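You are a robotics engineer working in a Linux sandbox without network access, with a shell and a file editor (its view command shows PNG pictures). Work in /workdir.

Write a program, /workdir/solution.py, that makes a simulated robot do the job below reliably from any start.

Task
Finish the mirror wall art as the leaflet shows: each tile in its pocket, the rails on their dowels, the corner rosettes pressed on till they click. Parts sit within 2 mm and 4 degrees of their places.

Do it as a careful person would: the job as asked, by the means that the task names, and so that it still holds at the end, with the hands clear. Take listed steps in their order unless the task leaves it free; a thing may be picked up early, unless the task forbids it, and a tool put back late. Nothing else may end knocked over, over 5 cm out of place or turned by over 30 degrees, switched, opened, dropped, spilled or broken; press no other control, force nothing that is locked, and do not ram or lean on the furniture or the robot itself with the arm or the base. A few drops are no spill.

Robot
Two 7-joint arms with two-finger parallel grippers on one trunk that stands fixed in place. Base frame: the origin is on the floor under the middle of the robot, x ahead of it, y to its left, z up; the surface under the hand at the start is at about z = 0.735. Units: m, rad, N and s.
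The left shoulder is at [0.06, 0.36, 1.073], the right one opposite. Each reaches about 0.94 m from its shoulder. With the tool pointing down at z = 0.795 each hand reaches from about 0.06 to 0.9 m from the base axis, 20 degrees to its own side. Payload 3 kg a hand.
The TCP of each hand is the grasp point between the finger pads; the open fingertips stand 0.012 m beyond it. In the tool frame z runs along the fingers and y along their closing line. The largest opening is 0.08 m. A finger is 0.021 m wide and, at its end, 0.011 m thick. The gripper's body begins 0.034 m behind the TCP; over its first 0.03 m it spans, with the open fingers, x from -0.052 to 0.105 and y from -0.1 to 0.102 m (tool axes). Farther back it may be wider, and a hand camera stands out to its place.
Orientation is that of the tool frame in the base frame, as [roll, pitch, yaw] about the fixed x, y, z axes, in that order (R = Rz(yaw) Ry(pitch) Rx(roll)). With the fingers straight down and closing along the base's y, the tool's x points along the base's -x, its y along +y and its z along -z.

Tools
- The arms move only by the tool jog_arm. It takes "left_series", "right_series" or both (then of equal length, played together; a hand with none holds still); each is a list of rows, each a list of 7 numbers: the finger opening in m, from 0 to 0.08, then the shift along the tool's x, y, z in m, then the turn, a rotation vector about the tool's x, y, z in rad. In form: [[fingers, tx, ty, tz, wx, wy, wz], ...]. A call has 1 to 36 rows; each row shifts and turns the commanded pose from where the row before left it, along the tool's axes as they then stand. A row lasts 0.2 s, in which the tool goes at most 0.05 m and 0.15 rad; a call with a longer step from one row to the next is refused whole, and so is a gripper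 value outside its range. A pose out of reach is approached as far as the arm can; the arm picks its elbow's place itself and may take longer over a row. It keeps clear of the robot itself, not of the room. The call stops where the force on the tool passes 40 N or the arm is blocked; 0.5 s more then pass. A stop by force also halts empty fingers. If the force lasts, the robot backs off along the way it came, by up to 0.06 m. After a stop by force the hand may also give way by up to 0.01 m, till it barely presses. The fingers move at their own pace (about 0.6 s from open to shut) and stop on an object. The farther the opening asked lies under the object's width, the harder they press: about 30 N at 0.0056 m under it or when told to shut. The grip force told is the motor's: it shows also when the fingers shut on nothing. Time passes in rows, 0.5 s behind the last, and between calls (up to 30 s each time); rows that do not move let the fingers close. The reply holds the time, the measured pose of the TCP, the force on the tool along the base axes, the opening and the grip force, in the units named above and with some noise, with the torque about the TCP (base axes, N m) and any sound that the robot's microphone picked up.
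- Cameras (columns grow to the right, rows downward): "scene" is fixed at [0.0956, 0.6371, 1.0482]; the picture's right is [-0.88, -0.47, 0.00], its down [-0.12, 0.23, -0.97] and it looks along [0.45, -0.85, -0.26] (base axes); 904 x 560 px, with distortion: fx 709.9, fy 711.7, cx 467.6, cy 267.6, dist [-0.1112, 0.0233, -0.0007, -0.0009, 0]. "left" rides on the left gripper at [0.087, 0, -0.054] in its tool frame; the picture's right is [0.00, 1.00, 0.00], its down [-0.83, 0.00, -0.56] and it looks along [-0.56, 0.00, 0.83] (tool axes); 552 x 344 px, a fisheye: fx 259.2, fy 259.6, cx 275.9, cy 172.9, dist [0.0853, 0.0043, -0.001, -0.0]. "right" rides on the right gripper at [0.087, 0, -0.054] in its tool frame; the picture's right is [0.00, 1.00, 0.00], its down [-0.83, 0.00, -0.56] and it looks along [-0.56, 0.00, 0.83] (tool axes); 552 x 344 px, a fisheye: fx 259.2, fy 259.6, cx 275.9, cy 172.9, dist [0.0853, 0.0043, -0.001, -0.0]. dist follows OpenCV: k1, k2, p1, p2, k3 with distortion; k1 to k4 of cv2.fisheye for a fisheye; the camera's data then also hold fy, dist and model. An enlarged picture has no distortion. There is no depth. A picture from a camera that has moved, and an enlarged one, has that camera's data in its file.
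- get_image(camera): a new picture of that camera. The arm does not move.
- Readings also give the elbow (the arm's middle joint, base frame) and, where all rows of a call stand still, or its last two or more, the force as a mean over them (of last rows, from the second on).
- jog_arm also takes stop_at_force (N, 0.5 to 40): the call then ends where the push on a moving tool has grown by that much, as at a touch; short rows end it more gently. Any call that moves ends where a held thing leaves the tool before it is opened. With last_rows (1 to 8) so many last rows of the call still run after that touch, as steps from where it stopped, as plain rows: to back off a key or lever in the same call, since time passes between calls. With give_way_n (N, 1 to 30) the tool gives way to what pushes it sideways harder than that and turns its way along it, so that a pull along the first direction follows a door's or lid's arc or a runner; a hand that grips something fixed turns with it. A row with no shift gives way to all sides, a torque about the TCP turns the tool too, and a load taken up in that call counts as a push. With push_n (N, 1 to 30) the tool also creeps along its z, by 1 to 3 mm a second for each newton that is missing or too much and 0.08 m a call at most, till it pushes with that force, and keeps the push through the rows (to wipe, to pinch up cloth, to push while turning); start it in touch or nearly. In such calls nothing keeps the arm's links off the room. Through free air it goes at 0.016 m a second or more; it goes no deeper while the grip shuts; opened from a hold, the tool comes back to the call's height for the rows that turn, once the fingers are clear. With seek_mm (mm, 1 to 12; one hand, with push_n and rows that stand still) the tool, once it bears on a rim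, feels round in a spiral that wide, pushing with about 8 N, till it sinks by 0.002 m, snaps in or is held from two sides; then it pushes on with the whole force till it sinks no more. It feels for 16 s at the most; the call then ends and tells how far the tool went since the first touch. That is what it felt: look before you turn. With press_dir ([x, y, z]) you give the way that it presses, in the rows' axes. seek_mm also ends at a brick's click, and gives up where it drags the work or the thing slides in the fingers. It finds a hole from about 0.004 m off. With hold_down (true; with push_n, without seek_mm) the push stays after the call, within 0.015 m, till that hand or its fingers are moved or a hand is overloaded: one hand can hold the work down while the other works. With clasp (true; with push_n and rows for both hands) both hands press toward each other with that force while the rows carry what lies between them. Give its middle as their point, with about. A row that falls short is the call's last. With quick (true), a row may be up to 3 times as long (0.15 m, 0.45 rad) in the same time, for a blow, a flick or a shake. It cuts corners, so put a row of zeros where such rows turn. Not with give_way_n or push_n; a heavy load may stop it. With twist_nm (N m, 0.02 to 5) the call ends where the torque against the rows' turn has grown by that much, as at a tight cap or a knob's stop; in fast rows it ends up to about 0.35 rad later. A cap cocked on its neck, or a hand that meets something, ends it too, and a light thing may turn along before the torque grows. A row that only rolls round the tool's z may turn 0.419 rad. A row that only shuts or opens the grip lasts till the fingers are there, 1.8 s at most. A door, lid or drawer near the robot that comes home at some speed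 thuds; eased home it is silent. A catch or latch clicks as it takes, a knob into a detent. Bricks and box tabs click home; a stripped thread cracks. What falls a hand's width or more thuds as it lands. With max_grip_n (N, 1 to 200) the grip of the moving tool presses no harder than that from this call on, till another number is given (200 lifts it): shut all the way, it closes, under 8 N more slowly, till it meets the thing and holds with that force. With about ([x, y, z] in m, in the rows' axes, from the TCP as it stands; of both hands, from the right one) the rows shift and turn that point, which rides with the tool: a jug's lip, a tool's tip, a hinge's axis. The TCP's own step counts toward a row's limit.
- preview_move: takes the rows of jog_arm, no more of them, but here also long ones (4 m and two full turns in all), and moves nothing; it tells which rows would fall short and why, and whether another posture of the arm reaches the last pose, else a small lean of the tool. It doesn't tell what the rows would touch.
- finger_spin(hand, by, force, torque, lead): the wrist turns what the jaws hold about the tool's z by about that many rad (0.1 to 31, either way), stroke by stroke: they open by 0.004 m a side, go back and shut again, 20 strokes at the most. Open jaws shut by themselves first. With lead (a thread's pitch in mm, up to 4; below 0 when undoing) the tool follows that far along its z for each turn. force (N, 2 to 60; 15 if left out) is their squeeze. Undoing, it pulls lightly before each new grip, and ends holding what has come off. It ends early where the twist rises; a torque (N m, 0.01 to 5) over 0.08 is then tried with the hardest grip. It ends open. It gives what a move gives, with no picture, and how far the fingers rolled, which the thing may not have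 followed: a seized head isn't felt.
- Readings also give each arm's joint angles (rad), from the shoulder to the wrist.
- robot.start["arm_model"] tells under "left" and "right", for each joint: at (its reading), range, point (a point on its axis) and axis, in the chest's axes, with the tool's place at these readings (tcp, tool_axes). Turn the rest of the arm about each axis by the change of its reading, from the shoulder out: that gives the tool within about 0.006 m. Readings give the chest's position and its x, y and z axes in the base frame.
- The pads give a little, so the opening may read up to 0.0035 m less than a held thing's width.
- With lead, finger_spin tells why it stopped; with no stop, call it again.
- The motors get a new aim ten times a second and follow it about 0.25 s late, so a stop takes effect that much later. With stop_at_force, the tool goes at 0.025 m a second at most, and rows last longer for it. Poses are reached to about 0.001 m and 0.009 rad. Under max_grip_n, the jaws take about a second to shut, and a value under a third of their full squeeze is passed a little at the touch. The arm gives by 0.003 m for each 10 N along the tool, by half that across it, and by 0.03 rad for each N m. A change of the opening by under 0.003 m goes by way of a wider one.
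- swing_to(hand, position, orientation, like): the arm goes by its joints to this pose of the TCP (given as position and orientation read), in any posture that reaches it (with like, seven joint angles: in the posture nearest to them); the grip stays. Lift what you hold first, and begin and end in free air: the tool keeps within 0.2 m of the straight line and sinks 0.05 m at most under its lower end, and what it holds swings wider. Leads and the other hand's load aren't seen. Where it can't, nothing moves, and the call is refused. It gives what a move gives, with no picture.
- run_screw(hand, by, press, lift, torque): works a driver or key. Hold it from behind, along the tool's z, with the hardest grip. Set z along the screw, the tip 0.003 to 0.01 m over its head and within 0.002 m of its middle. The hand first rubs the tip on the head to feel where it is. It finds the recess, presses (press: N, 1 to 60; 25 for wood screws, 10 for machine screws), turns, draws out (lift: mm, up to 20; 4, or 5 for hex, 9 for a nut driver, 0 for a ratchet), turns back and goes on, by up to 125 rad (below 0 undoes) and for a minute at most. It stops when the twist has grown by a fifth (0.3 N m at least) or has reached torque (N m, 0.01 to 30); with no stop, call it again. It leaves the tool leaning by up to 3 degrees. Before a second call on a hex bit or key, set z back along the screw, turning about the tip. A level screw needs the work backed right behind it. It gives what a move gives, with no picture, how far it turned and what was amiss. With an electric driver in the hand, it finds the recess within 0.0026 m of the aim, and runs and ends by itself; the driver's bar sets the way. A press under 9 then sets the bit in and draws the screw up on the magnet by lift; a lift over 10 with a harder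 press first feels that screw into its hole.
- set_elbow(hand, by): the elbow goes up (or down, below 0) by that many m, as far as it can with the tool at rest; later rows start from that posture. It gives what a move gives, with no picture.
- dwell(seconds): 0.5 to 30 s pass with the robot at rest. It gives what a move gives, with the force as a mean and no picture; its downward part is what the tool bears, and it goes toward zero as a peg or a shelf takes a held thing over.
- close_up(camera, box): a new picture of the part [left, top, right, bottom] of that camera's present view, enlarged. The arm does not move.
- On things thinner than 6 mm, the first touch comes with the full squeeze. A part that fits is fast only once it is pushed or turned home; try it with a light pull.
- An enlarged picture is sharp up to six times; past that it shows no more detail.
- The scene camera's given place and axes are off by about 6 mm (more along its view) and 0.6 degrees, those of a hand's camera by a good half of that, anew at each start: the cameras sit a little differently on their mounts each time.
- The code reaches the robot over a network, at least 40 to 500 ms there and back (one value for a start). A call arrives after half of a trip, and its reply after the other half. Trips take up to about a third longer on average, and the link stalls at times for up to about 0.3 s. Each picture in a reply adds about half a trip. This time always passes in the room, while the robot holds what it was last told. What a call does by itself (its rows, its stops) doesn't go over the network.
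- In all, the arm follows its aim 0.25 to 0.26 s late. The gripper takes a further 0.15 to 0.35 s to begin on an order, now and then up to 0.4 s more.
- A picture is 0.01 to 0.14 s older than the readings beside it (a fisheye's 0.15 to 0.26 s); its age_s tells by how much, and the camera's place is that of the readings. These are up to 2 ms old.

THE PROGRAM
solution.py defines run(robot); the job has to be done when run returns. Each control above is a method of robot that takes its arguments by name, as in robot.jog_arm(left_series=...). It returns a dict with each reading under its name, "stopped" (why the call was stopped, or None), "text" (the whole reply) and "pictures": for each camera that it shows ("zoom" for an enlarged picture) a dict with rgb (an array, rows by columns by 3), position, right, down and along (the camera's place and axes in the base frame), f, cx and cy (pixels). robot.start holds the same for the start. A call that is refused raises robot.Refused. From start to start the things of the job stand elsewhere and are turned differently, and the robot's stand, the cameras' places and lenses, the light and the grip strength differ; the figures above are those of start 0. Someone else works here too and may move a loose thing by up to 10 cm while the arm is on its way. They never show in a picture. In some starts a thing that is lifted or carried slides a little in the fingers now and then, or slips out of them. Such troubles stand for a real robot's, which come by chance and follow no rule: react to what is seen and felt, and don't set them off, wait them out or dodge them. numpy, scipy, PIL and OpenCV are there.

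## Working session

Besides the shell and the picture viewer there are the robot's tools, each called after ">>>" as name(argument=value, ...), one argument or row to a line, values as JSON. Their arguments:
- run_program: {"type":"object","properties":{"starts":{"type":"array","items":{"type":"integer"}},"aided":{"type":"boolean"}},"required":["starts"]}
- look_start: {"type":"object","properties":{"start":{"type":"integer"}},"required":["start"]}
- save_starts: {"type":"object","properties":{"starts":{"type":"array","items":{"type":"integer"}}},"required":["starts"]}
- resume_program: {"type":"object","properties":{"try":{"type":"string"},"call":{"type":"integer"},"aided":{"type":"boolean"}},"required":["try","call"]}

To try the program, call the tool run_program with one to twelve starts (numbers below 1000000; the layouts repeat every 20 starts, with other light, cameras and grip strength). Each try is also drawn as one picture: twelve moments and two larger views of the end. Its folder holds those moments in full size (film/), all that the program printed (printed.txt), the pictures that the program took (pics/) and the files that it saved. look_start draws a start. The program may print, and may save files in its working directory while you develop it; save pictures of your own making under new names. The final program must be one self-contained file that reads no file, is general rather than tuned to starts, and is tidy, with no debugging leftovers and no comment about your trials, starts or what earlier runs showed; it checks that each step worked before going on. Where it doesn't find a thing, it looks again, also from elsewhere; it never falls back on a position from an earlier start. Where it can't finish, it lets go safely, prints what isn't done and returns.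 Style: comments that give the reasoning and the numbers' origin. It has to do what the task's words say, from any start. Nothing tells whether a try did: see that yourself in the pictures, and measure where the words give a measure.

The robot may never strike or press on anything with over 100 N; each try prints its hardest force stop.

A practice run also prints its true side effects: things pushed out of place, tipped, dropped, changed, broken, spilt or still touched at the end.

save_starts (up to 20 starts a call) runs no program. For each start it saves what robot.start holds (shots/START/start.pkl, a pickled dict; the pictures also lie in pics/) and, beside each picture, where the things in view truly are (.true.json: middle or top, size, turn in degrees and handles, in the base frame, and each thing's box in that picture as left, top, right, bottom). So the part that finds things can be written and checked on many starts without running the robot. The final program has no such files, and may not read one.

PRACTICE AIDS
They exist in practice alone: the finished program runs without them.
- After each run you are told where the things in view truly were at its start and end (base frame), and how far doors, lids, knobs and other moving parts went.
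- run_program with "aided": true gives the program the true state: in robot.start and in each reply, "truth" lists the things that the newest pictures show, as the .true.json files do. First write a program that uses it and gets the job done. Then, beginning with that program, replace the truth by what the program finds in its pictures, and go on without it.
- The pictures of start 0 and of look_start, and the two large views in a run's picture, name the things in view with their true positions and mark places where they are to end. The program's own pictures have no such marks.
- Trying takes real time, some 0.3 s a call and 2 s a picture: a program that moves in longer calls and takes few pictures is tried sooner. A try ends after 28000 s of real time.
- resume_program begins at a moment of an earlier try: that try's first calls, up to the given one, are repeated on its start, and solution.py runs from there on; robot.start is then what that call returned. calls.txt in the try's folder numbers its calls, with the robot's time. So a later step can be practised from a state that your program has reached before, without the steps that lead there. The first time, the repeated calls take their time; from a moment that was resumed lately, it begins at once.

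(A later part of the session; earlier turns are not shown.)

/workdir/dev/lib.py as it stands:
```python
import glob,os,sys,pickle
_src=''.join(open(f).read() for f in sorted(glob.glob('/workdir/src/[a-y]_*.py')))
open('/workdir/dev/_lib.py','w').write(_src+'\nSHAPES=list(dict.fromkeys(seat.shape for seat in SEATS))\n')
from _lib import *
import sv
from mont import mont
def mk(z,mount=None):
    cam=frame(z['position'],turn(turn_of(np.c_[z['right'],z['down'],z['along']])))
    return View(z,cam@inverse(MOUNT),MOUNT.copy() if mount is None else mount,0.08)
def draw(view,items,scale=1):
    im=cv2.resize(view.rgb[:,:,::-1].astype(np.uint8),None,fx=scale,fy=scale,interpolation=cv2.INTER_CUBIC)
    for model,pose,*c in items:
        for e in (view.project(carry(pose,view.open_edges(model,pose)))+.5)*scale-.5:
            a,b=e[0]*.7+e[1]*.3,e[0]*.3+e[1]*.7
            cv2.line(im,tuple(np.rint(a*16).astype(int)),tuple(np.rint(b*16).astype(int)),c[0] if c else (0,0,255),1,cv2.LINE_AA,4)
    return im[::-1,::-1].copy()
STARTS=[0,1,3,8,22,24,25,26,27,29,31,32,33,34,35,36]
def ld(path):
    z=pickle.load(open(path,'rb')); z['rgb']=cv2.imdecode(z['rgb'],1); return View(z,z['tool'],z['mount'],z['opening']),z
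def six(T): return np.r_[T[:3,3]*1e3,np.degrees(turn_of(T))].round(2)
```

>>> run_program(
  starts=[224,225,226,227,228,229,230,231,235,236,237,238],
)

```text
start 224: the program ran to its end; ended at 1436 s after 655 calls; force stops 0; side effects: none; picture: runs/062_start224/film.png
truly, at the start (base frame, m): painted art panel middle [0.355, -0.243, 0.745], turned -87.0 degrees; gold mirror tile middle [0.607, 0.153, 0.742], turned 65.0 degrees; black mirror tile middle [0.513, -0.06, 0.742], turned -76.0 degrees; silver mirror tile middle [0.479, 0.216, 0.742], turned -27.0 degrees; silver mirror tile middle [0.29, 0.064, 0.742], turned 80.0 degrees; gold mirror tile middle [0.285, -0.013, 0.742], turned -89.0 degrees; silver mirror tile middle [0.417, 0.018, 0.742], turned -55.0 degrees; black mirror tile middle [0.347, 0.188, 0.742], turned -111.0 degrees; black mirror tile middle [0.505, 0.152, 0.742], turned 35.0 degrees; silver mirror tile middle [0.429, 0.164, 0.742], turned -9.0 degrees; gold mirror tile middle [0.349, -0.006, 0.742], turned -88.0 degrees; long frame rail middle [0.361, -0.434, 0.746], turned 3.0 degrees; long frame rail middle [0.422, -0.508, 0.746], turned -1.0 degrees; short frame rail middle [0.312, -0.623, 0.746], turned 3.0 degrees; short frame rail middle [0.428, -0.563, 0.746], turned 5.0 degrees; corner rosette middle [0.578, -0.104, 0.754], turned -129.0 degrees
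truly, at the end (base frame, m): painted art panel middle [0.355, -0.243, 0.745], turned -87.0 degrees; gold mirror tile middle [0.376, -0.162, 0.758], turned -75.0 degrees; black mirror tile middle [0.386, -0.197, 0.758], turned -75.0 degrees; silver mirror tile middle [0.398, -0.242, 0.758], turned -75.0 degrees; silver mirror tile middle [0.335, -0.169, 0.758], turned -75.0 degrees; gold mirror tile middle [0.348, -0.216, 0.758], turned -75.0 degrees; silver mirror tile middle [0.362, -0.268, 0.758], turned -75.0 degrees; black mirror tile middle [0.374, -0.31, 0.758], turned -75.0 degrees; black mirror tile middle [0.308, -0.238, 0.758], turned -75.0 degrees; silver mirror tile middle [0.321, -0.285, 0.758], turned -75.0 degrees; gold mirror tile middle [0.332, -0.321, 0.758], turned -75.0 degrees; long frame rail middle [0.451, -0.238, 0.755], turned 93.0 degrees; long frame rail middle [0.258, -0.249, 0.755], turned -87.0 degrees; short frame rail middle [0.363, -0.378, 0.755], turned 4.0 degrees; short frame rail middle [0.346, -0.107, 0.755], turned 3.0 degrees; corner rosette middle [0.251, -0.113, 0.763], turned -126.0 degrees
Looking again: the right arm stopped in row 5 (right hand): the arm was blocked (arm near the robot's body); the commanded pose is now the measured one.
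The wall art is finished.

start 225: the program ran to its end; ended at 993 s after 548 calls; force stops 0; side effects: none; picture: runs/062_start225/film.png
truly, at the start (base frame, m): painted art panel middle [0.525, -0.23, 0.745], turned -90.0 degrees; gold mirror tile middle [0.656, 0.037, 0.742], turned -180.0 degrees; black mirror tile middle [0.605, 0.192, 0.742], turned -70.0 degrees; silver mirror tile middle [0.409, -0.031, 0.742], turned 23.0 degrees; silver mirror tile middle [0.421, 0.202, 0.742], turned -11.0 degrees; gold mirror tile middle [0.545, -0.018, 0.742], turned 108.0 degrees; silver mirror tile middle [0.562, 0.123, 0.742], turned 74.0 degrees; black mirror tile middle [0.428, 0.054, 0.742], turned 96.0 degrees; black mirror tile middle [0.377, -0.158, 0.742], turned 100.0 degrees; silver mirror tile middle [0.485, 0.051, 0.742], turned 82.0 degrees; gold mirror tile middle [0.714, 0.102, 0.742], turned -5.0 degrees; long frame rail middle [0.509, -0.421, 0.746], turned 3.0 degrees; long frame rail middle [0.595, -0.467, 0.746], turned -1.0 degrees; short frame rail middle [0.572, -0.512, 0.746], turned 5.0 degrees; short frame rail middle [0.505, -0.562, 0.746], turned 5.0 degrees; corner rosette middle [0.704, -0.172, 0.754], turned 40.0 degrees
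truly, at the end (base frame, m): painted art panel middle [0.526, -0.229, 0.745], turned -90.0 degrees; gold mirror tile middle [0.553, -0.149, 0.758], turned -78.0 degrees; black mirror tile middle [0.56, -0.186, 0.758], turned -78.0 degrees; silver mirror tile middle [0.57, -0.231, 0.758], turned -78.0 degrees; silver mirror tile middle [0.51, -0.154, 0.758], turned -78.0 degrees; gold mirror tile middle [0.521, -0.201, 0.758], turned -78.0 degrees; silver mirror tile middle [0.532, -0.255, 0.758], turned -78.0 degrees; black mirror tile middle [0.541, -0.297, 0.758], turned -78.0 degrees; black mirror tile middle [0.48, -0.222, 0.758], turned -78.0 degrees; silver mirror tile middle [0.49, -0.268, 0.758], turned -78.0 degrees; gold mirror tile middle [0.499, -0.306, 0.758], turned -78.0 degrees; long frame rail middle [0.431, -0.23, 0.755], turned 90.0 degrees; long frame rail middle [0.622, -0.23, 0.755], turned 90.0 degrees; short frame rail middle [0.526, -0.366, 0.755], turned 0.0 degrees; short frame rail middle [0.527, -0.093, 0.755], turned 0.0 degrees; corner rosette middle [0.622, -0.094, 0.763], turned 41.0 degrees
The wall art is finished.

start 226: the program ran to its end; ended at 1162 s after 574 calls; force stops 0; side effects: none; picture: runs/062_start226/film.png
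truly, at the start (base frame, m): painted art panel middle [0.34, -0.18, 0.745], turned -91.0 degrees; gold mirror tile middle [0.544, 0.116, 0.742], turned 153.0 degrees; black mirror tile middle [0.243, 0.05, 0.742], turned 98.0 degrees; silver mirror tile middle [0.306, 0.274, 0.742], turned 23.0 degrees; silver mirror tile middle [0.556, -0.001, 0.742], turned 83.0 degrees; gold mirror tile middle [0.319, 0.109, 0.742], turned -13.0 degrees; silver mirror tile middle [0.443, 0.021, 0.742], turned 92.0 degrees; black mirror tile middle [0.469, 0.131, 0.742], turned 178.0 degrees; black mirror tile middle [0.31, 0.021, 0.742], turned 86.0 degrees; silver mirror tile middle [0.369, 0.019, 0.742], turned -40.0 degrees; gold mirror tile middle [0.443, 0.219, 0.742], turned -136.0 degrees; long frame rail middle [0.411, -0.38, 0.746], turned 5.0 degrees; long frame rail middle [0.423, -0.436, 0.746], turned 2.0 degrees; short frame rail middle [0.392, -0.483, 0.746], turned 2.0 degrees; short frame rail middle [0.377, -0.535, 0.746], turned 9.0 degrees; corner rosette middle [0.647, 0.087, 0.754], turned 97.0 degrees
truly, at the end (base frame, m): painted art panel middle [0.341, -0.179, 0.745], turned -91.0 degrees; gold mirror tile middle [0.369, -0.1, 0.758], turned -79.0 degrees; black mirror tile middle [0.376, -0.136, 0.758], turned -80.0 degrees; silver mirror tile middle [0.384, -0.182, 0.758], turned -80.0 degrees; silver mirror tile middle [0.327, -0.104, 0.758], turned -80.0 degrees; gold mirror tile middle [0.336, -0.151, 0.758], turned -80.0 degrees; silver mirror tile middle [0.347, -0.205, 0.758], turned -79.0 degrees; black mirror tile middle [0.355, -0.248, 0.758], turned -79.0 degrees; black mirror tile middle [0.295, -0.171, 0.758], turned -80.0 degrees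; silver mirror tile middle [0.305, -0.217, 0.758], turned -80.0 degrees; gold mirror tile middle [0.311, -0.253, 0.758], turned -79.0 degrees; long frame rail middle [0.438, -0.181, 0.755], turned 88.0 degrees; long frame rail middle [0.245, -0.177, 0.755], turned 89.0 degrees; short frame rail middle [0.345, -0.043, 0.755], turned -1.0 degrees; short frame rail middle [0.337, -0.314, 0.755], turned -1.0 degrees; corner rosette middle [0.242, -0.312, 0.763], turned -83.0 degrees
The wall art is finished.

start 227: the program ran to its end; ended at 1001 s after 515 calls; force stops 0; side effects: none; picture: runs/062_start227/film.png
truly, at the start (base frame, m): painted art panel middle [0.425, -0.227, 0.745], turned -84.0 degrees; gold mirror tile middle [0.592, 0.18, 0.742], turned -171.0 degrees; black mirror tile middle [0.444, 0.017, 0.742], turned -140.0 degrees; silver mirror tile middle [0.425, 0.161, 0.742], turned 29.0 degrees; silver mirror tile middle [0.306, 0.116, 0.742], turned 93.0 degrees; gold mirror tile middle [0.33, 0.034, 0.742], turned -11.0 degrees; silver mirror tile middle [0.523, 0.081, 0.742], turned 148.0 degrees; black mirror tile middle [0.536, 0.008, 0.742], turned -26.0 degrees; black mirror tile middle [0.399, 0.095, 0.742], turned 172.0 degrees; silver mirror tile middle [0.394, -0.037, 0.742], turned -174.0 degrees; gold mirror tile middle [0.701, 0.12, 0.742], turned -159.0 degrees; long frame rail middle [0.403, -0.425, 0.746], turned -3.0 degrees; long frame rail middle [0.428, -0.489, 0.746], turned 1.0 degrees; short frame rail middle [0.383, -0.528, 0.746], turned 0.0 degrees; short frame rail middle [0.441, -0.584, 0.746], turned 5.0 degrees; corner rosette middle [0.62, -0.109, 0.754], turned -26.0 degrees
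truly, at the end (base frame, m): painted art panel middle [0.424, -0.228, 0.745], turned -84.0 degrees; gold mirror tile middle [0.44, -0.146, 0.758], turned -72.0 degrees; black mirror tile middle [0.453, -0.182, 0.758], turned -71.0 degrees; silver mirror tile middle [0.468, -0.225, 0.758], turned -72.0 degrees; silver mirror tile middle [0.399, -0.155, 0.758], turned -72.0 degrees; gold mirror tile middle [0.416, -0.201, 0.758], turned -72.0 degrees; silver mirror tile middle [0.432, -0.253, 0.758], turned -72.0 degrees; black mirror tile middle [0.447, -0.295, 0.758], turned -72.0 degrees; black mirror tile middle [0.378, -0.226, 0.758], turned -72.0 degrees; silver mirror tile middle [0.392, -0.271, 0.758], turned -72.0 degrees; gold mirror tile middle [0.405, -0.308, 0.758], turned -72.0 degrees; long frame rail middle [0.52, -0.217, 0.755], turned 96.0 degrees; long frame rail middle [0.328, -0.238, 0.755], turned 96.0 degrees; short frame rail middle [0.439, -0.363, 0.755], turned 6.0 degrees; short frame rail middle [0.409, -0.093, 0.755], turned 6.0 degrees; corner rosette middle [0.504, -0.082, 0.763], turned -20.0 degrees
Looking again: the black tile 61 x 30 has been moved.
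The wall art is finished.

start 228: the program ran to its end; ended at 1130 s after 558 calls; force stops 0; side effects: none; picture: runs/062_start228/film.png
truly, at the start (base frame, m): painted art panel middle [0.555, -0.289, 0.745], turned -88.0 degrees; gold mirror tile middle [0.697, 0.117, 0.742], turned -25.0 degrees; black mirror tile middle [0.664, -0.046, 0.742], turned 164.0 degrees; silver mirror tile middle [0.858, 0.022, 0.742], turned -170.0 degrees; silver mirror tile middle [0.741, 0.005, 0.742], turned -115.0 degrees; gold mirror tile middle [0.55, 0.002, 0.742], turned 86.0 degrees; silver mirror tile middle [0.603, 0.069, 0.742], turned 174.0 degrees; black mirror tile middle [0.464, 0.091, 0.742], turned -104.0 degrees; black mirror tile middle [0.527, 0.178, 0.742], turned -146.0 degrees; silver mirror tile middle [0.562, -0.076, 0.742], turned -179.0 degrees; gold mirror tile middle [0.532, 0.089, 0.742], turned 122.0 degrees; long frame rail middle [0.626, -0.475, 0.746], turned -1.0 degrees; long frame rail middle [0.632, -0.53, 0.746], turned -3.0 degrees; short frame rail middle [0.635, -0.58, 0.746], turned 6.0 degrees; short frame rail middle [0.605, -0.63, 0.746], turned 2.0 degrees; corner rosette middle [0.715, -0.238, 0.754], turned 88.0 degrees
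truly, at the end (base frame, m): painted art panel middle [0.556, -0.289, 0.745], turned -88.0 degrees; gold mirror tile middle [0.578, -0.208, 0.758], turned -76.0 degrees; black mirror tile middle [0.588, -0.244, 0.758], turned -76.0 degrees; silver mirror tile middle [0.599, -0.291, 0.758], turned -76.0 degrees; silver mirror tile middle [0.537, -0.215, 0.758], turned -76.0 degrees; gold mirror tile middle [0.549, -0.261, 0.758], turned -76.0 degrees; silver mirror tile middle [0.563, -0.316, 0.758], turned -76.0 degrees; black mirror tile middle [0.574, -0.358, 0.758], turned -76.0 degrees; black mirror tile middle [0.51, -0.283, 0.758], turned -76.0 degrees; silver mirror tile middle [0.521, -0.33, 0.758], turned -76.0 degrees; gold mirror tile middle [0.531, -0.366, 0.758], turned -76.0 degrees; long frame rail middle [0.46, -0.293, 0.755], turned 92.0 degrees; long frame rail middle [0.651, -0.285, 0.755], turned 92.0 degrees; short frame rail middle [0.561, -0.425, 0.755], turned 2.0 degrees; short frame rail middle [0.551, -0.154, 0.755], turned 2.0 degrees; corner rosette middle [0.465, -0.429, 0.763], turned 90.0 degrees
The wall art is finished.

start 229: the program ran to its end; ended at 1037 s after 474 calls; force stops 0; side effects: none; picture: runs/062_start229/film.png
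truly, at the start (base frame, m): painted art panel middle [0.436, -0.238, 0.745], turned -90.0 degrees; gold mirror tile middle [0.494, 0.201, 0.742], turned -105.0 degrees; black mirror tile middle [0.5, 0.004, 0.742], turned 122.0 degrees; silver mirror tile middle [0.535, 0.131, 0.742], turned 180.0 degrees; silver mirror tile middle [0.328, 0.162, 0.742], turned -111.0 degrees; gold mirror tile middle [0.358, 0.052, 0.742], turned 98.0 degrees; silver mirror tile middle [0.433, 0.165, 0.742], turned -53.0 degrees; black mirror tile middle [0.59, 0.053, 0.742], turned 40.0 degrees; black mirror tile middle [0.558, 0.22, 0.742], turned 107.0 degrees; silver mirror tile middle [0.427, -0.029, 0.742], turned -157.0 degrees; gold mirror tile middle [0.611, -0.051, 0.742], turned 176.0 degrees; long frame rail middle [0.415, -0.421, 0.746], turned -3.0 degrees; long frame rail middle [0.421, -0.484, 0.746], turned 6.0 degrees; short frame rail middle [0.431, -0.612, 0.746], turned 177.0 degrees; short frame rail middle [0.444, -0.549, 0.746], turned 10.0 degrees; corner rosette middle [0.596, -0.128, 0.754], turned -16.0 degrees
truly, at the end (base frame, m): painted art panel middle [0.437, -0.241, 0.745], turned -90.0 degrees; gold mirror tile middle [0.463, -0.161, 0.758], turned -78.0 degrees; black mirror tile middle [0.472, -0.198, 0.758], turned -78.0 degrees; silver mirror tile middle [0.481, -0.243, 0.758], turned -78.0 degrees; silver mirror tile middle [0.421, -0.166, 0.758], turned -78.0 degrees; gold mirror tile middle [0.432, -0.214, 0.758], turned -78.0 degrees; silver mirror tile middle [0.444, -0.267, 0.758], turned -78.0 degrees; black mirror tile middle [0.452, -0.309, 0.758], turned -78.0 degrees; black mirror tile middle [0.392, -0.233, 0.758],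 turned -79.0 degrees; silver mirror tile middle [0.402, -0.281, 0.758], turned -78.0 degrees; gold mirror tile middle [0.409, -0.318, 0.758], turned -78.0 degrees; long frame rail middle [0.533, -0.241, 0.755], turned 90.0 degrees; long frame rail middle [0.341, -0.242, 0.755], turned 90.0 degrees; short frame rail middle [0.438, -0.105, 0.755], turned 180.0 degrees; short frame rail middle [0.437, -0.377, 0.755], turned 0.0 degrees; corner rosette middle [0.533, -0.105, 0.763], turned -17.0 degrees
The wall art is finished.

start 230: the program ran to its end; ended at 1032 s after 502 calls; force stops 0; side effects: none; picture: runs/062_start230/film.png
truly, at the start (base frame, m): painted art panel middle [0.563, -0.287, 0.745], turned -89.0 degrees; gold mirror tile middle [0.473, 0.12, 0.742], turned -74.0 degrees; black mirror tile middle [0.538, 0.09, 0.742], turned -20.0 degrees; silver mirror tile middle [0.548, 0.177, 0.742], turned -85.0 degrees; silver mirror tile middle [0.491, 0.016, 0.742], turned 89.0 degrees; gold mirror tile middle [0.47, -0.066, 0.742], turned -89.0 degrees; silver mirror tile middle [0.488, 0.205, 0.742], turned 62.0 degrees; black mirror tile middle [0.698, 0.066, 0.742], turned 4.0 degrees; black mirror tile middle [0.639, -0.034, 0.742], turned 3.0 degrees; silver mirror tile middle [0.778, 0.094, 0.742], turned 160.0 degrees; gold mirror tile middle [0.717, -0.016, 0.742], turned -145.0 degrees; long frame rail middle [0.582, -0.47, 0.746], turned -3.0 degrees; long frame rail middle [0.586, -0.523, 0.746], turned 0.0 degrees; short frame rail middle [0.593, -0.58, 0.746], turned 10.0 degrees; short frame rail middle [0.517, -0.633, 0.746], turned 178.0 degrees; corner rosette middle [0.551, 0.027, 0.754], turned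 34.0 degrees
truly, at the end (base frame, m): painted art panel middle [0.564, -0.287, 0.745], turned -88.0 degrees; gold mirror tile middle [0.587, -0.207, 0.758], turned -77.0 degrees; black mirror tile middle [0.596, -0.244, 0.758], turned -76.0 degrees; silver mirror tile middle [0.608, -0.289, 0.758], turned -77.0 degrees; silver mirror tile middle [0.545, -0.213, 0.758], turned -76.0 degrees; gold mirror tile middle [0.558, -0.26, 0.758], turned -76.0 degrees; silver mirror tile middle [0.571, -0.314, 0.758], turned -76.0 degrees; black mirror tile middle [0.581, -0.355, 0.758], turned -77.0 degrees; black mirror tile middle [0.518, -0.282, 0.758], turned -76.0 degrees; silver mirror tile middle [0.529, -0.328, 0.758], turned -77.0 degrees; gold mirror tile middle [0.538, -0.365, 0.758], turned -77.0 degrees; long frame rail middle [0.467, -0.29, 0.755], turned 92.0 degrees; long frame rail middle [0.659, -0.285, 0.755], turned 92.0 degrees; short frame rail middle [0.567, -0.424, 0.755], turned 1.0 degrees; short frame rail middle [0.56, -0.151, 0.755], turned -179.0 degrees; corner rosette middle [0.472, -0.426, 0.763], turned -10.0 degrees
Looking again: the short rail has slipped out of the hand.
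The wall art is finished.

start 231: the program ran to its end; ended at 1399 s after 687 calls; force stops 0; side effects: none; picture: runs/062_start231/film.png
truly, at the start (base frame, m): painted art panel middle [0.362, -0.19, 0.745], turned -88.0 degrees; gold mirror tile middle [0.416, 0.263, 0.742], turned 179.0 degrees; black mirror tile middle [0.23, 0.017, 0.742], turned -108.0 degrees; silver mirror tile middle [0.294, 0.07, 0.742], turned 92.0 degrees; silver mirror tile middle [0.354, 0.095, 0.742], turned -30.0 degrees; gold mirror tile middle [0.37, 0.176, 0.742], turned 42.0 degrees; silver mirror tile middle [0.562, 0.172, 0.742], turned 66.0 degrees; black mirror tile middle [0.567, -0.018, 0.742], turned -162.0 degrees; black mirror tile middle [0.495, 0.093, 0.742], turned 139.0 degrees; silver mirror tile middle [0.455, 0.184, 0.742], turned -91.0 degrees; gold mirror tile middle [0.643, 0.09, 0.742], turned -55.0 degrees; long frame rail middle [0.351, -0.378, 0.746], turned -1.0 degrees; long frame rail middle [0.414, -0.421, 0.746], turned 1.0 degrees; short frame rail middle [0.315, -0.48, 0.746], turned -6.0 degrees; short frame rail middle [0.314, -0.56, 0.746], turned -3.0 degrees; corner rosette middle [0.292, 0.0, 0.754], turned -1.0 degrees
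truly, at the end (base frame, m): painted art panel middle [0.362, -0.19, 0.745], turned -88.0 degrees; gold mirror tile middle [0.384, -0.109, 0.758], turned -76.0 degrees; black mirror tile middle [0.394, -0.145, 0.758], turned -76.0 degrees; silver mirror tile middle [0.406, -0.19, 0.758], turned -75.0 degrees; silver mirror tile middle [0.342, -0.116, 0.758], turned -76.0 degrees; gold mirror tile middle [0.356, -0.163, 0.758], turned -76.0 degrees; silver mirror tile middle [0.369, -0.216, 0.758], turned -76.0 degrees; black mirror tile middle [0.379, -0.258, 0.758], turned -76.0 degrees; black mirror tile middle [0.316, -0.184, 0.758], turned -76.0 degrees; silver mirror tile middle [0.328, -0.231, 0.758], turned -75.0 degrees; gold mirror tile middle [0.337, -0.267, 0.758], turned -76.0 degrees; long frame rail middle [0.458, -0.186, 0.755], turned 92.0 degrees; long frame rail middle [0.266, -0.194, 0.755], turned 92.0 degrees; short frame rail middle [0.356, -0.054, 0.755], turned 2.0 degrees; short frame rail middle [0.367, -0.326, 0.755], turned 2.0 degrees; corner rosette middle [0.464, -0.322, 0.763], turned -43.0 degrees
Looking again: the silver tile 50 x 30 has slipped out of the hand.
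Looking again: the silver tile 50 x 30 has been moved.
Looking again: the short rail has slipped out of the hand.
Looking again: the right arm stopped in row 12 (right hand): the arm was blocked (arm near the robot's body); the commanded pose is now the measured one.
The wall art is finished.

start 235: the program ran to its end; ended at 1202 s after 583 calls; force stops 0; side effects: none; picture: runs/062_start235/film.png
truly, at the start (base frame, m): painted art panel middle [0.411, -0.207, 0.745], turned -91.0 degrees; gold mirror tile middle [0.518, 0.198, 0.742], turned 128.0 degrees; black mirror tile middle [0.604, -0.288, 0.742], turned -82.0 degrees; silver mirror tile middle [0.442, 0.145, 0.742], turned 83.0 degrees; silver mirror tile middle [0.385, 0.044, 0.742], turned 87.0 degrees; gold mirror tile middle [0.327, 0.143, 0.742], turned -15.0 degrees; silver mirror tile middle [0.617, 0.028, 0.742], turned -147.0 degrees; black mirror tile middle [0.57, -0.099, 0.742], turned -104.0 degrees; black mirror tile middle [0.336, 0.244, 0.742], turned -162.0 degrees; silver mirror tile middle [0.32, -0.009, 0.742], turned 129.0 degrees; gold mirror tile middle [0.524, 0.102, 0.742], turned -117.0 degrees; long frame rail middle [0.443, -0.427, 0.746], turned -3.0 degrees; long frame rail middle [0.434, -0.472, 0.746], turned 0.0 degrees; short frame rail middle [0.441, -0.517, 0.746], turned -8.0 degrees; short frame rail middle [0.41, -0.589, 0.746], turned 0.0 degrees; corner rosette middle [0.581, -0.373, 0.754], turned 9.0 degrees
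truly, at the end (base frame, m): painted art panel middle [0.411, -0.206, 0.745], turned -91.0 degrees; gold mirror tile middle [0.438, -0.128, 0.758], turned -79.0 degrees; black mirror tile middle [0.445, -0.165, 0.758], turned -79.0 degrees; silver mirror tile middle [0.454, -0.209, 0.758], turned -79.0 degrees; silver mirror tile middle [0.395, -0.132, 0.758], turned -79.0 degrees; gold mirror tile middle [0.405, -0.179, 0.758], turned -79.0 degrees; silver mirror tile middle [0.416, -0.232, 0.758], turned -79.0 degrees; black mirror tile middle [0.424, -0.275, 0.758], turned -79.0 degrees; black mirror tile middle [0.366, -0.199, 0.758], turned -79.0 degrees; silver mirror tile middle [0.375, -0.245, 0.758], turned -79.0 degrees; gold mirror tile middle [0.382, -0.282, 0.758], turned -79.0 degrees; long frame rail middle [0.506, -0.208, 0.755], turned 89.0 degrees; long frame rail middle [0.314, -0.205, 0.755], turned 89.0 degrees; short frame rail middle [0.409, -0.342, 0.755], turned -1.0 degrees; short frame rail middle [0.412, -0.07, 0.755], turned -1.0 degrees; corner rosette middle [0.504, -0.344, 0.763], turned 8.0 degrees
Looking again: the left arm falls short.
Looking again: the short rail has slipped out of the hand.
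The wall art is finished.

start 236: the program ran to its end; ended at 1146 s after 512 calls; force stops 1, the hardest at 40 N; side effects: none; picture: runs/062_start236/film.png
truly, at the start (base frame, m): painted art panel middle [0.466, -0.294, 0.745], turned -92.0 degrees; gold mirror tile middle [0.498, 0.103, 0.742], turned -87.0 degrees; black mirror tile middle [0.351, -0.057, 0.742], turned 97.0 degrees; silver mirror tile middle [0.443, 0.118, 0.742], turned 118.0 degrees; silver mirror tile middle [0.562, 0.104, 0.742], turned 22.0 degrees; gold mirror tile middle [0.487, -0.028, 0.742], turned 175.0 degrees; silver mirror tile middle [0.403, 0.008, 0.742], turned 53.0 degrees; black mirror tile middle [0.742, -0.018, 0.742], turned 56.0 degrees; black mirror tile middle [0.371, 0.11, 0.742], turned -100.0 degrees; silver mirror tile middle [0.657, -0.216, 0.742], turned 120.0 degrees; gold mirror tile middle [0.361, 0.181, 0.742], turned -31.0 degrees; long frame rail middle [0.482, -0.475, 0.746], turned 0.0 degrees; long frame rail middle [0.493, -0.512, 0.746], turned 0.0 degrees; short frame rail middle [0.325, -0.483, 0.746], turned -91.0 degrees; short frame rail middle [0.429, -0.601, 0.746], turned 149.0 degrees; corner rosette middle [0.653, -0.292, 0.754], turned 134.0 degrees
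truly, at the end (base frame, m): painted art panel middle [0.467, -0.294, 0.745], turned -91.0 degrees; gold mirror tile middle [0.495, -0.215, 0.758], turned -79.0 degrees; black mirror tile middle [0.502, -0.251, 0.758], turned -80.0 degrees; silver mirror tile middle [0.51, -0.298, 0.758], turned -79.0 degrees; silver mirror tile middle [0.452, -0.22, 0.758], turned -79.0 degrees; gold mirror tile middle [0.462, -0.266, 0.758], turned -80.0 degrees; silver mirror tile middle [0.472, -0.321, 0.758], turned -79.0 degrees; black mirror tile middle [0.479, -0.363, 0.758], turned -79.0 degrees; black mirror tile middle [0.421, -0.285, 0.758], turned -80.0 degrees; silver mirror tile middle [0.431, -0.332, 0.758], turned -80.0 degrees; gold mirror tile middle [0.437, -0.371, 0.758], turned -80.0 degrees; long frame rail middle [0.563, -0.296, 0.755], turned 89.0 degrees; long frame rail middle [0.371, -0.292, 0.755], turned 89.0 degrees; short frame rail middle [0.47, -0.158, 0.755], turned -1.0 degrees; short frame rail middle [0.464, -0.43, 0.755], turned 179.0 degrees; corner rosette middle [0.566, -0.161, 0.763], turned 132.0 degrees
Looking again: the right arm stopped in row 26 (right hand): the force on the tool passed its limit at 40 N (the readings are from after the stop); the commanded pose is now the measured one.
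The wall art is finished.

start 237: the program ran to its end; ended at 2074 s after 903 calls; force stops 0; side effects: none; picture: runs/062_start237/film.png
truly, at the start (base frame, m): painted art panel middle [0.401, -0.202, 0.745], turned -87.0 degrees; gold mirror tile middle [0.492, 0.14, 0.742], turned 1.0 degrees; black mirror tile middle [0.594, -0.06, 0.742], turned -57.0 degrees; silver mirror tile middle [0.332, 0.199, 0.742], turned -112.0 degrees; silver mirror tile middle [0.308, -0.007, 0.742], turned -9.0 degrees; gold mirror tile middle [0.388, 0.086, 0.742], turned -116.0 degrees; silver mirror tile middle [0.59, 0.097, 0.742], turned -95.0 degrees; black mirror tile middle [0.679, 0.136, 0.742], turned 137.0 degrees; black mirror tile middle [0.415, 0.167, 0.742], turned -106.0 degrees; silver mirror tile middle [0.557, 0.208, 0.742], turned 81.0 degrees; gold mirror tile middle [0.511, 0.07, 0.742], turned -112.0 degrees; long frame rail middle [0.447, -0.431, 0.746], turned 0.0 degrees; long frame rail middle [0.447, -0.47, 0.746], turned 2.0 degrees; short frame rail middle [0.492, -0.517, 0.746], turned 2.0 degrees; short frame rail middle [0.361, -0.579, 0.746], turned -14.0 degrees; corner rosette middle [0.581, -0.135, 0.754], turned 75.0 degrees
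truly, at the end (base frame, m): painted art panel middle [0.402, -0.203, 0.745], turned -87.0 degrees; gold mirror tile middle [0.425, -0.121, 0.758], turned -75.0 degrees; black mirror tile middle [0.433, -0.158, 0.758], turned -75.0 degrees; silver mirror tile middle [0.446, -0.204, 0.758], turned -75.0 degrees; silver mirror tile middle [0.382, -0.128, 0.758], turned -75.0 degrees; gold mirror tile middle [0.395, -0.175, 0.758], turned -75.0 degrees; silver mirror tile middle [0.409, -0.229, 0.758], turned -75.0 degrees; black mirror tile middle [0.42, -0.271, 0.758], turned -75.0 degrees; black mirror tile middle [0.356, -0.198, 0.758], turned -76.0 degrees; silver mirror tile middle [0.369, -0.245, 0.758], turned -75.0 degrees; gold mirror tile middle [0.378, -0.281, 0.758], turned -77.0 degrees; long frame rail middle [0.498, -0.199, 0.755], turned 93.0 degrees; long frame rail middle [0.306, -0.207, 0.755], turned 93.0 degrees; short frame rail middle [0.409, -0.339, 0.755], turned 3.0 degrees; short frame rail middle [0.395, -0.067, 0.755], turned 3.0 degrees; corner rosette middle [0.492, -0.063, 0.763], turned 78.0 degrees
Looking again: the black tile 40 x 20 is not in its seat.
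Looking again: the black tile 40 x 20 is not in its seat.
Looking again: the black tile 40 x 20 is not in its seat.
Looking again: the black tile 40 x 20 is not in its seat.
Looking again: the black tile 40 x 20 is not in its seat.
Looking again: the black tile 40 x 20 is not in its seat.
Looking again: the silver tile 45 x 24 has been moved.
The wall art is finished.

start 238: the program ran to its end; ended at 1320 s after 616 calls; force stops 0; side effects: none; picture: runs/062_start238/film.png
truly, at the start (base frame, m): painted art panel middle [0.349, -0.23, 0.745], turned -91.0 degrees; gold mirror tile middle [0.385, 0.195, 0.742], turned 52.0 degrees; black mirror tile middle [0.452, 0.121, 0.742], turned -7.0 degrees; silver mirror tile middle [0.269, 0.075, 0.742], turned -98.0 degrees; silver mirror tile middle [0.328, 0.086, 0.742], turned 154.0 degrees; gold mirror tile middle [0.543, 0.054, 0.742], turned -108.0 degrees; silver mirror tile middle [0.669, -0.026, 0.742], turned 16.0 degrees; black mirror tile middle [0.471, 0.026, 0.742], turned 75.0 degrees; black mirror tile middle [0.323, 0.226, 0.742], turned -70.0 degrees; silver mirror tile middle [0.624, 0.148, 0.742], turned 129.0 degrees; gold mirror tile middle [0.399, -0.03, 0.742], turned -19.0 degrees; long frame rail middle [0.388, -0.421, 0.746], turned -5.0 degrees; long frame rail middle [0.382, -0.475, 0.746], turned 0.0 degrees; short frame rail middle [0.376, -0.622, 0.746], turned -3.0 degrees; short frame rail middle [0.323, -0.54, 0.746], turned -15.0 degrees; corner rosette middle [0.577, -0.079, 0.754], turned 140.0 degrees
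truly, at the end (base frame, m): painted art panel middle [0.35, -0.229, 0.745], turned -91.0 degrees; gold mirror tile middle [0.377, -0.148, 0.758], turned -78.0 degrees; black mirror tile middle [0.384, -0.186, 0.758], turned -79.0 degrees; silver mirror tile middle [0.394, -0.231, 0.758], turned -79.0 degrees; silver mirror tile middle [0.334, -0.153, 0.758], turned -79.0 degrees; gold mirror tile middle [0.344, -0.201, 0.758], turned -79.0 degrees; silver mirror tile middle [0.356, -0.254, 0.758], turned -78.0 degrees; black mirror tile middle [0.365, -0.296, 0.758], turned -79.0 degrees; black mirror tile middle [0.305, -0.22, 0.758], turned -79.0 degrees; silver mirror tile middle [0.315, -0.269, 0.758], turned -79.0 degrees; gold mirror tile middle [0.322, -0.305, 0.758], turned -78.0 degrees; long frame rail middle [0.447, -0.23, 0.755], turned 90.0 degrees; long frame rail middle [0.254, -0.227, 0.755], turned 89.0 degrees; short frame rail middle [0.351, -0.092, 0.755], turned -1.0 degrees; short frame rail middle [0.349, -0.364, 0.755], turned 0.0 degrees; corner rosette middle [0.447, -0.094, 0.763], turned 140.0 degrees
Looking again: the silver tile 45 x 24 has been moved.
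The wall art is finished.
```

```bash
cd /workdir/dev; cat ends.py; python ends.py 062; ls ../runs/062_start237 ../runs/062_start237/film; cat ../runs/062_start236/printed.txt
```

```text
import cv2,glob,sys,json,numpy as np
from lib import *
# the program's last four pictures of each try: the looks at the rosettes' seats
run=sys.argv[1]; ims=[]
for d in sorted(glob.glob(f'/workdir/runs/{run}_start*')):
    f=sorted(glob.glob(d+'/pics/*_zoom.png'))[-1]; im=cv2.imread(f); 
    big=cv2.imread(d+'/film.png')[600:,640:]
    a=cv2.resize(big,(480,300)); cv2.putText(a,d[-3:],(5,290),0,.8,(255,255,255),2); ims.append(a)
cv2.imwrite('o.png',mont(ims,4))
../runs/062_start237:
calls.txt
film
film.png
pics
printed.txt
solution.py

../runs/062_start237/film:
00_0s.png
01_56s.png
02_124s.png
03_196s.png
04_321s.png
05_497s.png
06_700s.png
07_911s.png
08_1130s.png
09_1398s.png
10_1735s.png
11_2074s.png
Looking again: the right arm stopped in row 26 (right hand): the force on the tool passed its limit at 40 N (the readings are from after the stop); the commanded pose is now the measured one.
The wall art is finished.
```

View /workdir/dev/o.png

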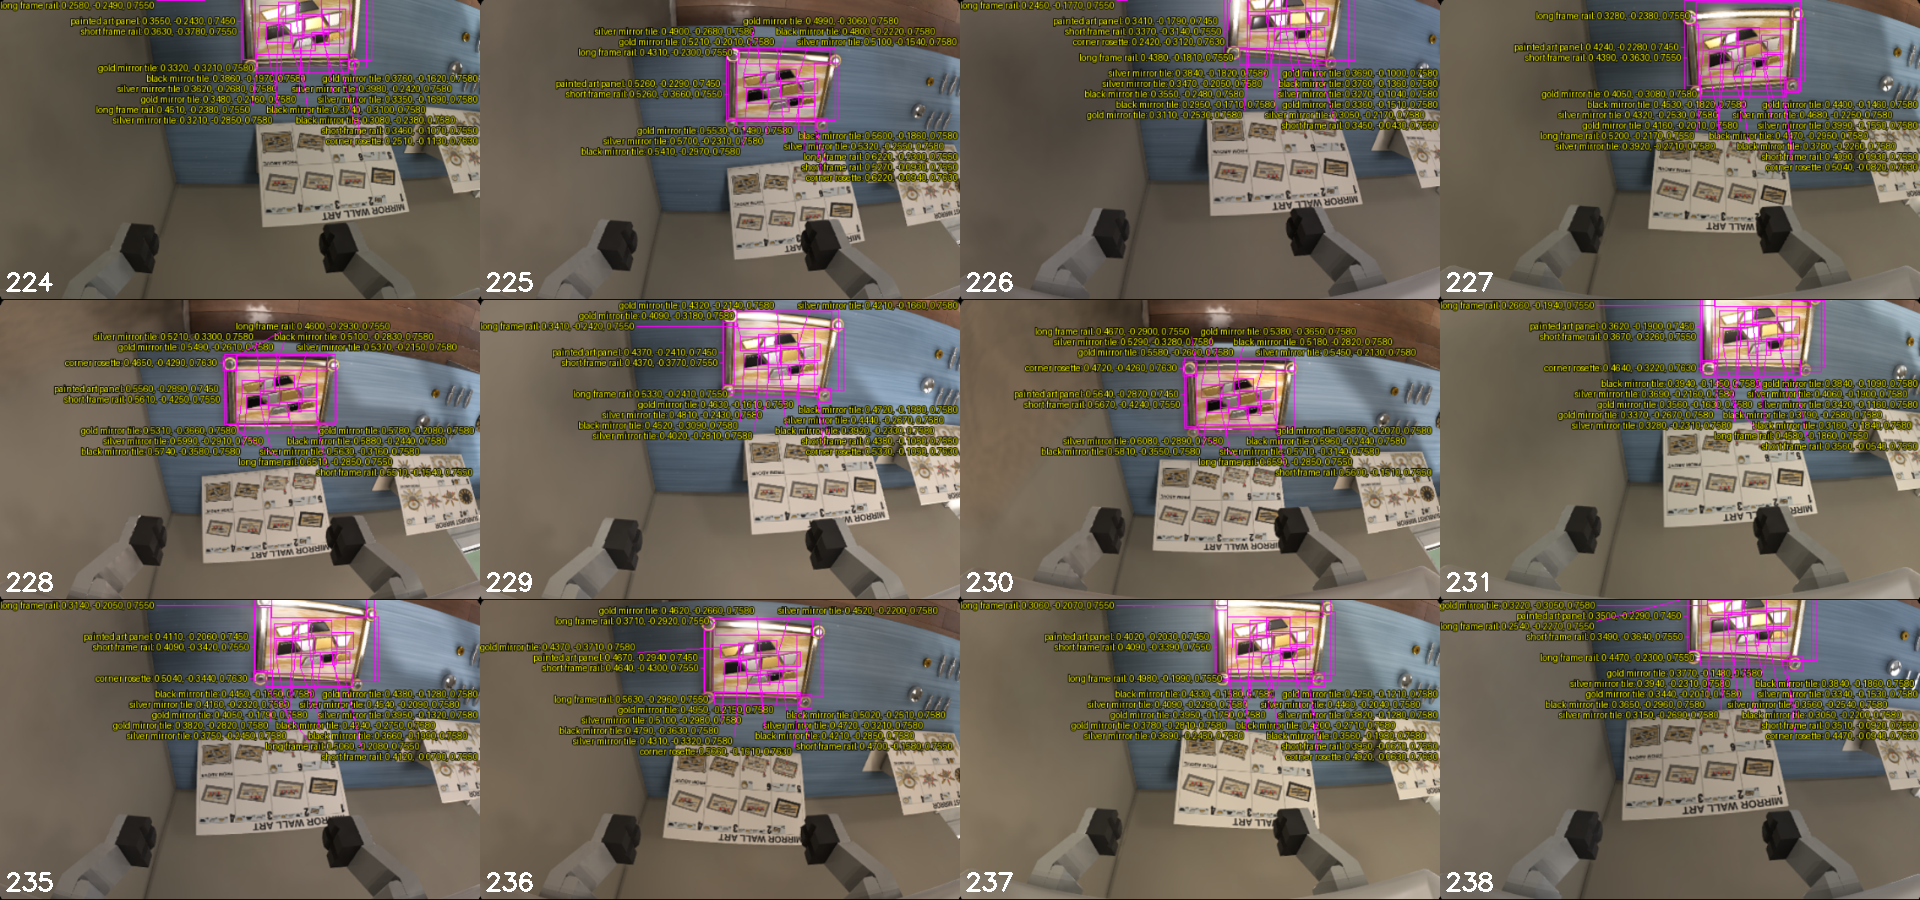

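```bash
cd /workdir; for s in 224 236 237; do ls runs/062_start$s/pics | grep png | tail -8 | tr '\n' ' '; echo; tail -12 runs/062_start$s/calls.txt | cut -c1-170; done; sed -n 505,640p src/g_job.py
```

```text
662_zoom.png 665_zoom.png 675_zoom.png 678_zoom.png 692_zoom.png 695_zoom.png 701_zoom.png 712_zoom.png 
644 1411.0 s jog_arm
645 1412.2 s jog_arm
646 1416.3 s jog_arm
647 1419.0 s jog_arm
648 1420.8 s jog_arm
649 1422.5 s jog_arm
650 1426.3 s jog_arm
651 1427.2 s swing_to
652 1427.6 s preview_move
653 1431.6 s jog_arm
654 1431.9 s close_up
655 1436.3 s jog_arm
525_zoom.png 528_zoom.png 534_zoom.png 542_zoom.png 545_zoom.png 551_zoom.png 556_zoom.png 565_zoom.png 
501 1122.2 s jog_arm
502 1122.5 s close_up
503 1124.5 s jog_arm
504 1125.8 s jog_arm
505 1131.7 s jog_arm
506 1133.2 s jog_arm
507 1135.1 s jog_arm
508 1136.7 s jog_arm
509 1137.2 s preview_move
510 1140.5 s jog_arm
511 1140.8 s close_up
512 1145.3 s jog_arm
924_zoom.png 927_zoom.png 938_zoom.png 947_zoom.png 951_zoom.png 954_zoom.png 959_zoom.png 968_zoom.png 
892 2048.9 s jog_arm
893 2049.3 s close_up
894 2051.3 s jog_arm
895 2052.6 s jog_arm
896 2057.1 s jog_arm
897 2060.7 s jog_arm
898 2062.8 s jog_arm
899 2064.5 s jog_arm
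900 2065.1 s preview_move
901 2068.5 s jog_arm
902 2068.9 s close_up
903 2073.3 s jog_arm
        # a seated tile seems up to 2 mm off, and one that rests an end on the pocket's rim 2.7 to 6 mm.
        _, across, height = np.abs(carry(inverse(pose), view.camera[:3, 3]))
        return across / height > 0.25 and match > GOOD + 0.05 and off < (1.2 + 1.5 * across / height) * MM

    def check(self, clicked=False):
        """Looks at the seat last worked on; returns whether its part is in it.

        A tile can tilt between the fingers and so feel as if it were home. Like a rail it is looked at from
        its long side, where riding high shows best.
        """
        seat, shape = self.open_seat, self.open_seat.shape
        for skip in range(3):
            pose = self.panel @ seat.pose
            yaw = wrap(2 * yaw_of(pose) + np.pi) / 2 if shape.period else yaw_and_lean(self.working.pose)[0]
            view = self.look_at_panel(pose, max(0.09, shape.radius + 0.02), skip, yaw,
                                      SLANTED if shape.kind == "tile" else STEEP)
            self.track_panel(view, [shape.hull.at(pose)])
            if clicked or self.sits(view, seat):
                self.filled.append(seat)
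                break
        self.open_seat = None
        return seat in self.filled

    def mount_next(self):
        """Puts one more part of the leaflet's present step in place, or else brings one nearer.

        A cramped arm is used only if moving the part does not help.
        """
        empty, awkward = self.empty(), []
        for thing in self.candidates([seat for seat in empty if seat.step == empty[0].step]):
            if self.mount(thing, ROOMY if thing.moves < 2 else 0.0):
                return
            awkward.append(thing)
        awkward.sort(key=lambda thing: thing.moves)                # they may hem one another in, so each gets its turn
        for act, need in ((self.bring_near, ROOMY), (self.mount, 0.0), (self.bring_near, 0.0)):
            if any(act(thing, need) for thing in awkward):
                return
        raise Trouble(f"no part for step {empty[0].step} is " + ("within reach" if awkward else "found"))

    def mount(self, thing, need):
        """Takes a thing straight to its seat; returns whether an arm has a way for that."""
        ways = [(arm, way) for arm in self.arms for way in self.onto_seats(arm, thing, thing.pose)[:8]]
        way = self.rehearse(thing, sorted(ways, key=lambda item: item[1][0] + 0.4 * (item[0] is not self.working)), need)
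        if not way:
            return False
        arm, grip, opening, goal, seat = way
        self.take(arm, thing, grip, opening)
        self.insert(arm, seat, goal)
        left_at, clicked = arm.pose, arm.clicked
        self.let_go(arm)
        self.things.remove(thing)
        if self.check(clicked):
            return True
        # It rides high, or it is not the part it seemed to be: it is taken out just as it was left.
        arm.grip = thing.shape.width + 6 * MM
        self.travel(arm, shifted(left_at, UP * HOVER))
        arm.settle(shifted(left_at, UP * HOVER))
        self.grasp(arm, thing, left_at @ inverse(grip), grip)
        raise Trouble(f"the {seat.shape.name} is not in its seat")

    def free_hands(self):
        """Stands what a hand holds back where it came from, and takes the hand up."""
        arm = next((arm for arm in self.arms if arm.load), self.working)
        if arm.load:
            self.open_seat = None
            try:
                self.set_down(arm, arm.load.pose)
            except Trouble:
                if arm.load:                       # there is no way back, so it is put down where the hand is
                    arm.lower(arm.position[2] - TABLE, 4, 3 * MM)
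                    self.let_go(arm)
        if arm.position[2] < CRUISE + 0.03:
            arm.grip = max(arm.grip, arm.opening + 5.5 * MM) if arm.opening > 5 * MM else arm.grip
            arm.fingers(arm.grip)
            arm.move(shifted(arm.pose, UP * 0.05), step=0.01)

    def work(self):
        """Follows the leaflet step by step. After any trouble the table is surveyed anew."""
        known = False
        while self.empty() and self.setbacks < 32:
            try:
                if not known:
                    self.free_hands()
                    self.survey()
                    for sort in self.dropped():
                        self.clear_panel(sort)
                    known = True
                else:
                    done = len(self.filled)
                    self.mount_next()
                    self.setbacks = 0 if len(self.filled) > done else self.setbacks + 1
                    # A part that is moved again and again may be hemmed in by something that is not there.
                    known = all(thing.moves < 4 for thing in self.things)
            except Trouble as trouble:
                print(f"Looking again: {trouble}.")
                known, self.setbacks = False, self.setbacks + 2


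def run(robot):
    job = Job(robot)
    try:
        job.work()
    except robot.Refused as refusal:
        print("The robot refused a call:", refusal)
    try:
        job.free_hands()
        job.park(job.working)
    except (Trouble, robot.Refused) as trouble:
        print("While clearing the hands:", trouble)
    missing = [seat.shape.name for seat in job.empty()]
    print("Not done: " + ", ".join(missing) if missing else "The wall art is finished.")
```

```bash
cd /workdir; cat src/b_kit.py | sed -n 1,200p | grep -n -i "pocket\|SEAT\|TILES\|dowel" | head -40; grep -c click runs/062_start*/calls.txt
```

```text
6:LEDGE, POCKET_FLOOR = 9, 16                        # the heights at which rails and rosettes, and tiles, sit
9:# Leaflet step, colour, the row's offset and width, then the pocket's middle along the row,
11:TILES = [
27:STUD = (136, 96)                                   # the rails' dowels stand on the lines between the studs
32:# How far above its seat a part can come to rest: on the pocket's rim, on the dowels, on the stud or the rails' ends.
79:class Seat:
87:    """The panel's model and its seats in the leaflet's order."""
88:    seats, lines = [], []
89:    for step, colour, offset, width, middle, length, left, right in TILES:
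91:        pocket = np.array([[-length / 2 - half * slants[0], -half], [length / 2 - half * slants[1], -half],
93:        rings = [ring(inset(pocket, PLAY + by), z) for by, z in TILE_RINGS]
95:        tile.may_lie("upside down", (0, np.pi, 0), 1, 2 * np.pi, [[ring(inset(pocket, PLAY + BEVEL), 0), *rings]])
96:        pose = flat(0, 0, ROW_TURN, 0) @ flat(middle * MM, offset * MM, 0, POCKET_FLOOR * MM)
97:        seats.append(Seat(step, tile, pose))
98:        lines += sides(carry(pose, ring(pocket, FACE[2] - POCKET_FLOOR) * MM))
106:        seats += [Seat(5, rail, flat(side * x * MM, side * y * MM, yaw, LEDGE * MM)) for side in (1, -1)]
115:    seats += [Seat(6, rosette, flat(x * MM, y * MM, 0, LEDGE * MM)) for x, y in rectangle(*STUD)]
119:    return Model(chop(lines, 7 * MM), [Solid(np.vstack(rings)) for rings in slabs], faint=7.0), seats
122:PANEL, SEATS = build_kit()
125:def panel_with(seats):
126:    """The model of the panel with the parts in these seats. Tiles have play, so their edges are left out."""
127:    edges = [carry(seat.pose, seat.shape.edges[::2]) for seat in seats if seat.shape.kind != "tile"]
129:                 PANEL.solids + [solid.at(seat.pose) for seat in seats for solid in seat.shape.solids], PANEL.faint)
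runs/062_start224/calls.txt:0
runs/062_start225/calls.txt:0
runs/062_start226/calls.txt:0
runs/062_start227/calls.txt:0
runs/062_start228/calls.txt:0
runs/062_start229/calls.txt:0
runs/062_start230/calls.txt:0
runs/062_start231/calls.txt:0
runs/062_start235/calls.txt:0
runs/062_start236/calls.txt:0
runs/062_start237/calls.txt:0
runs/062_start238/calls.txt:0
```

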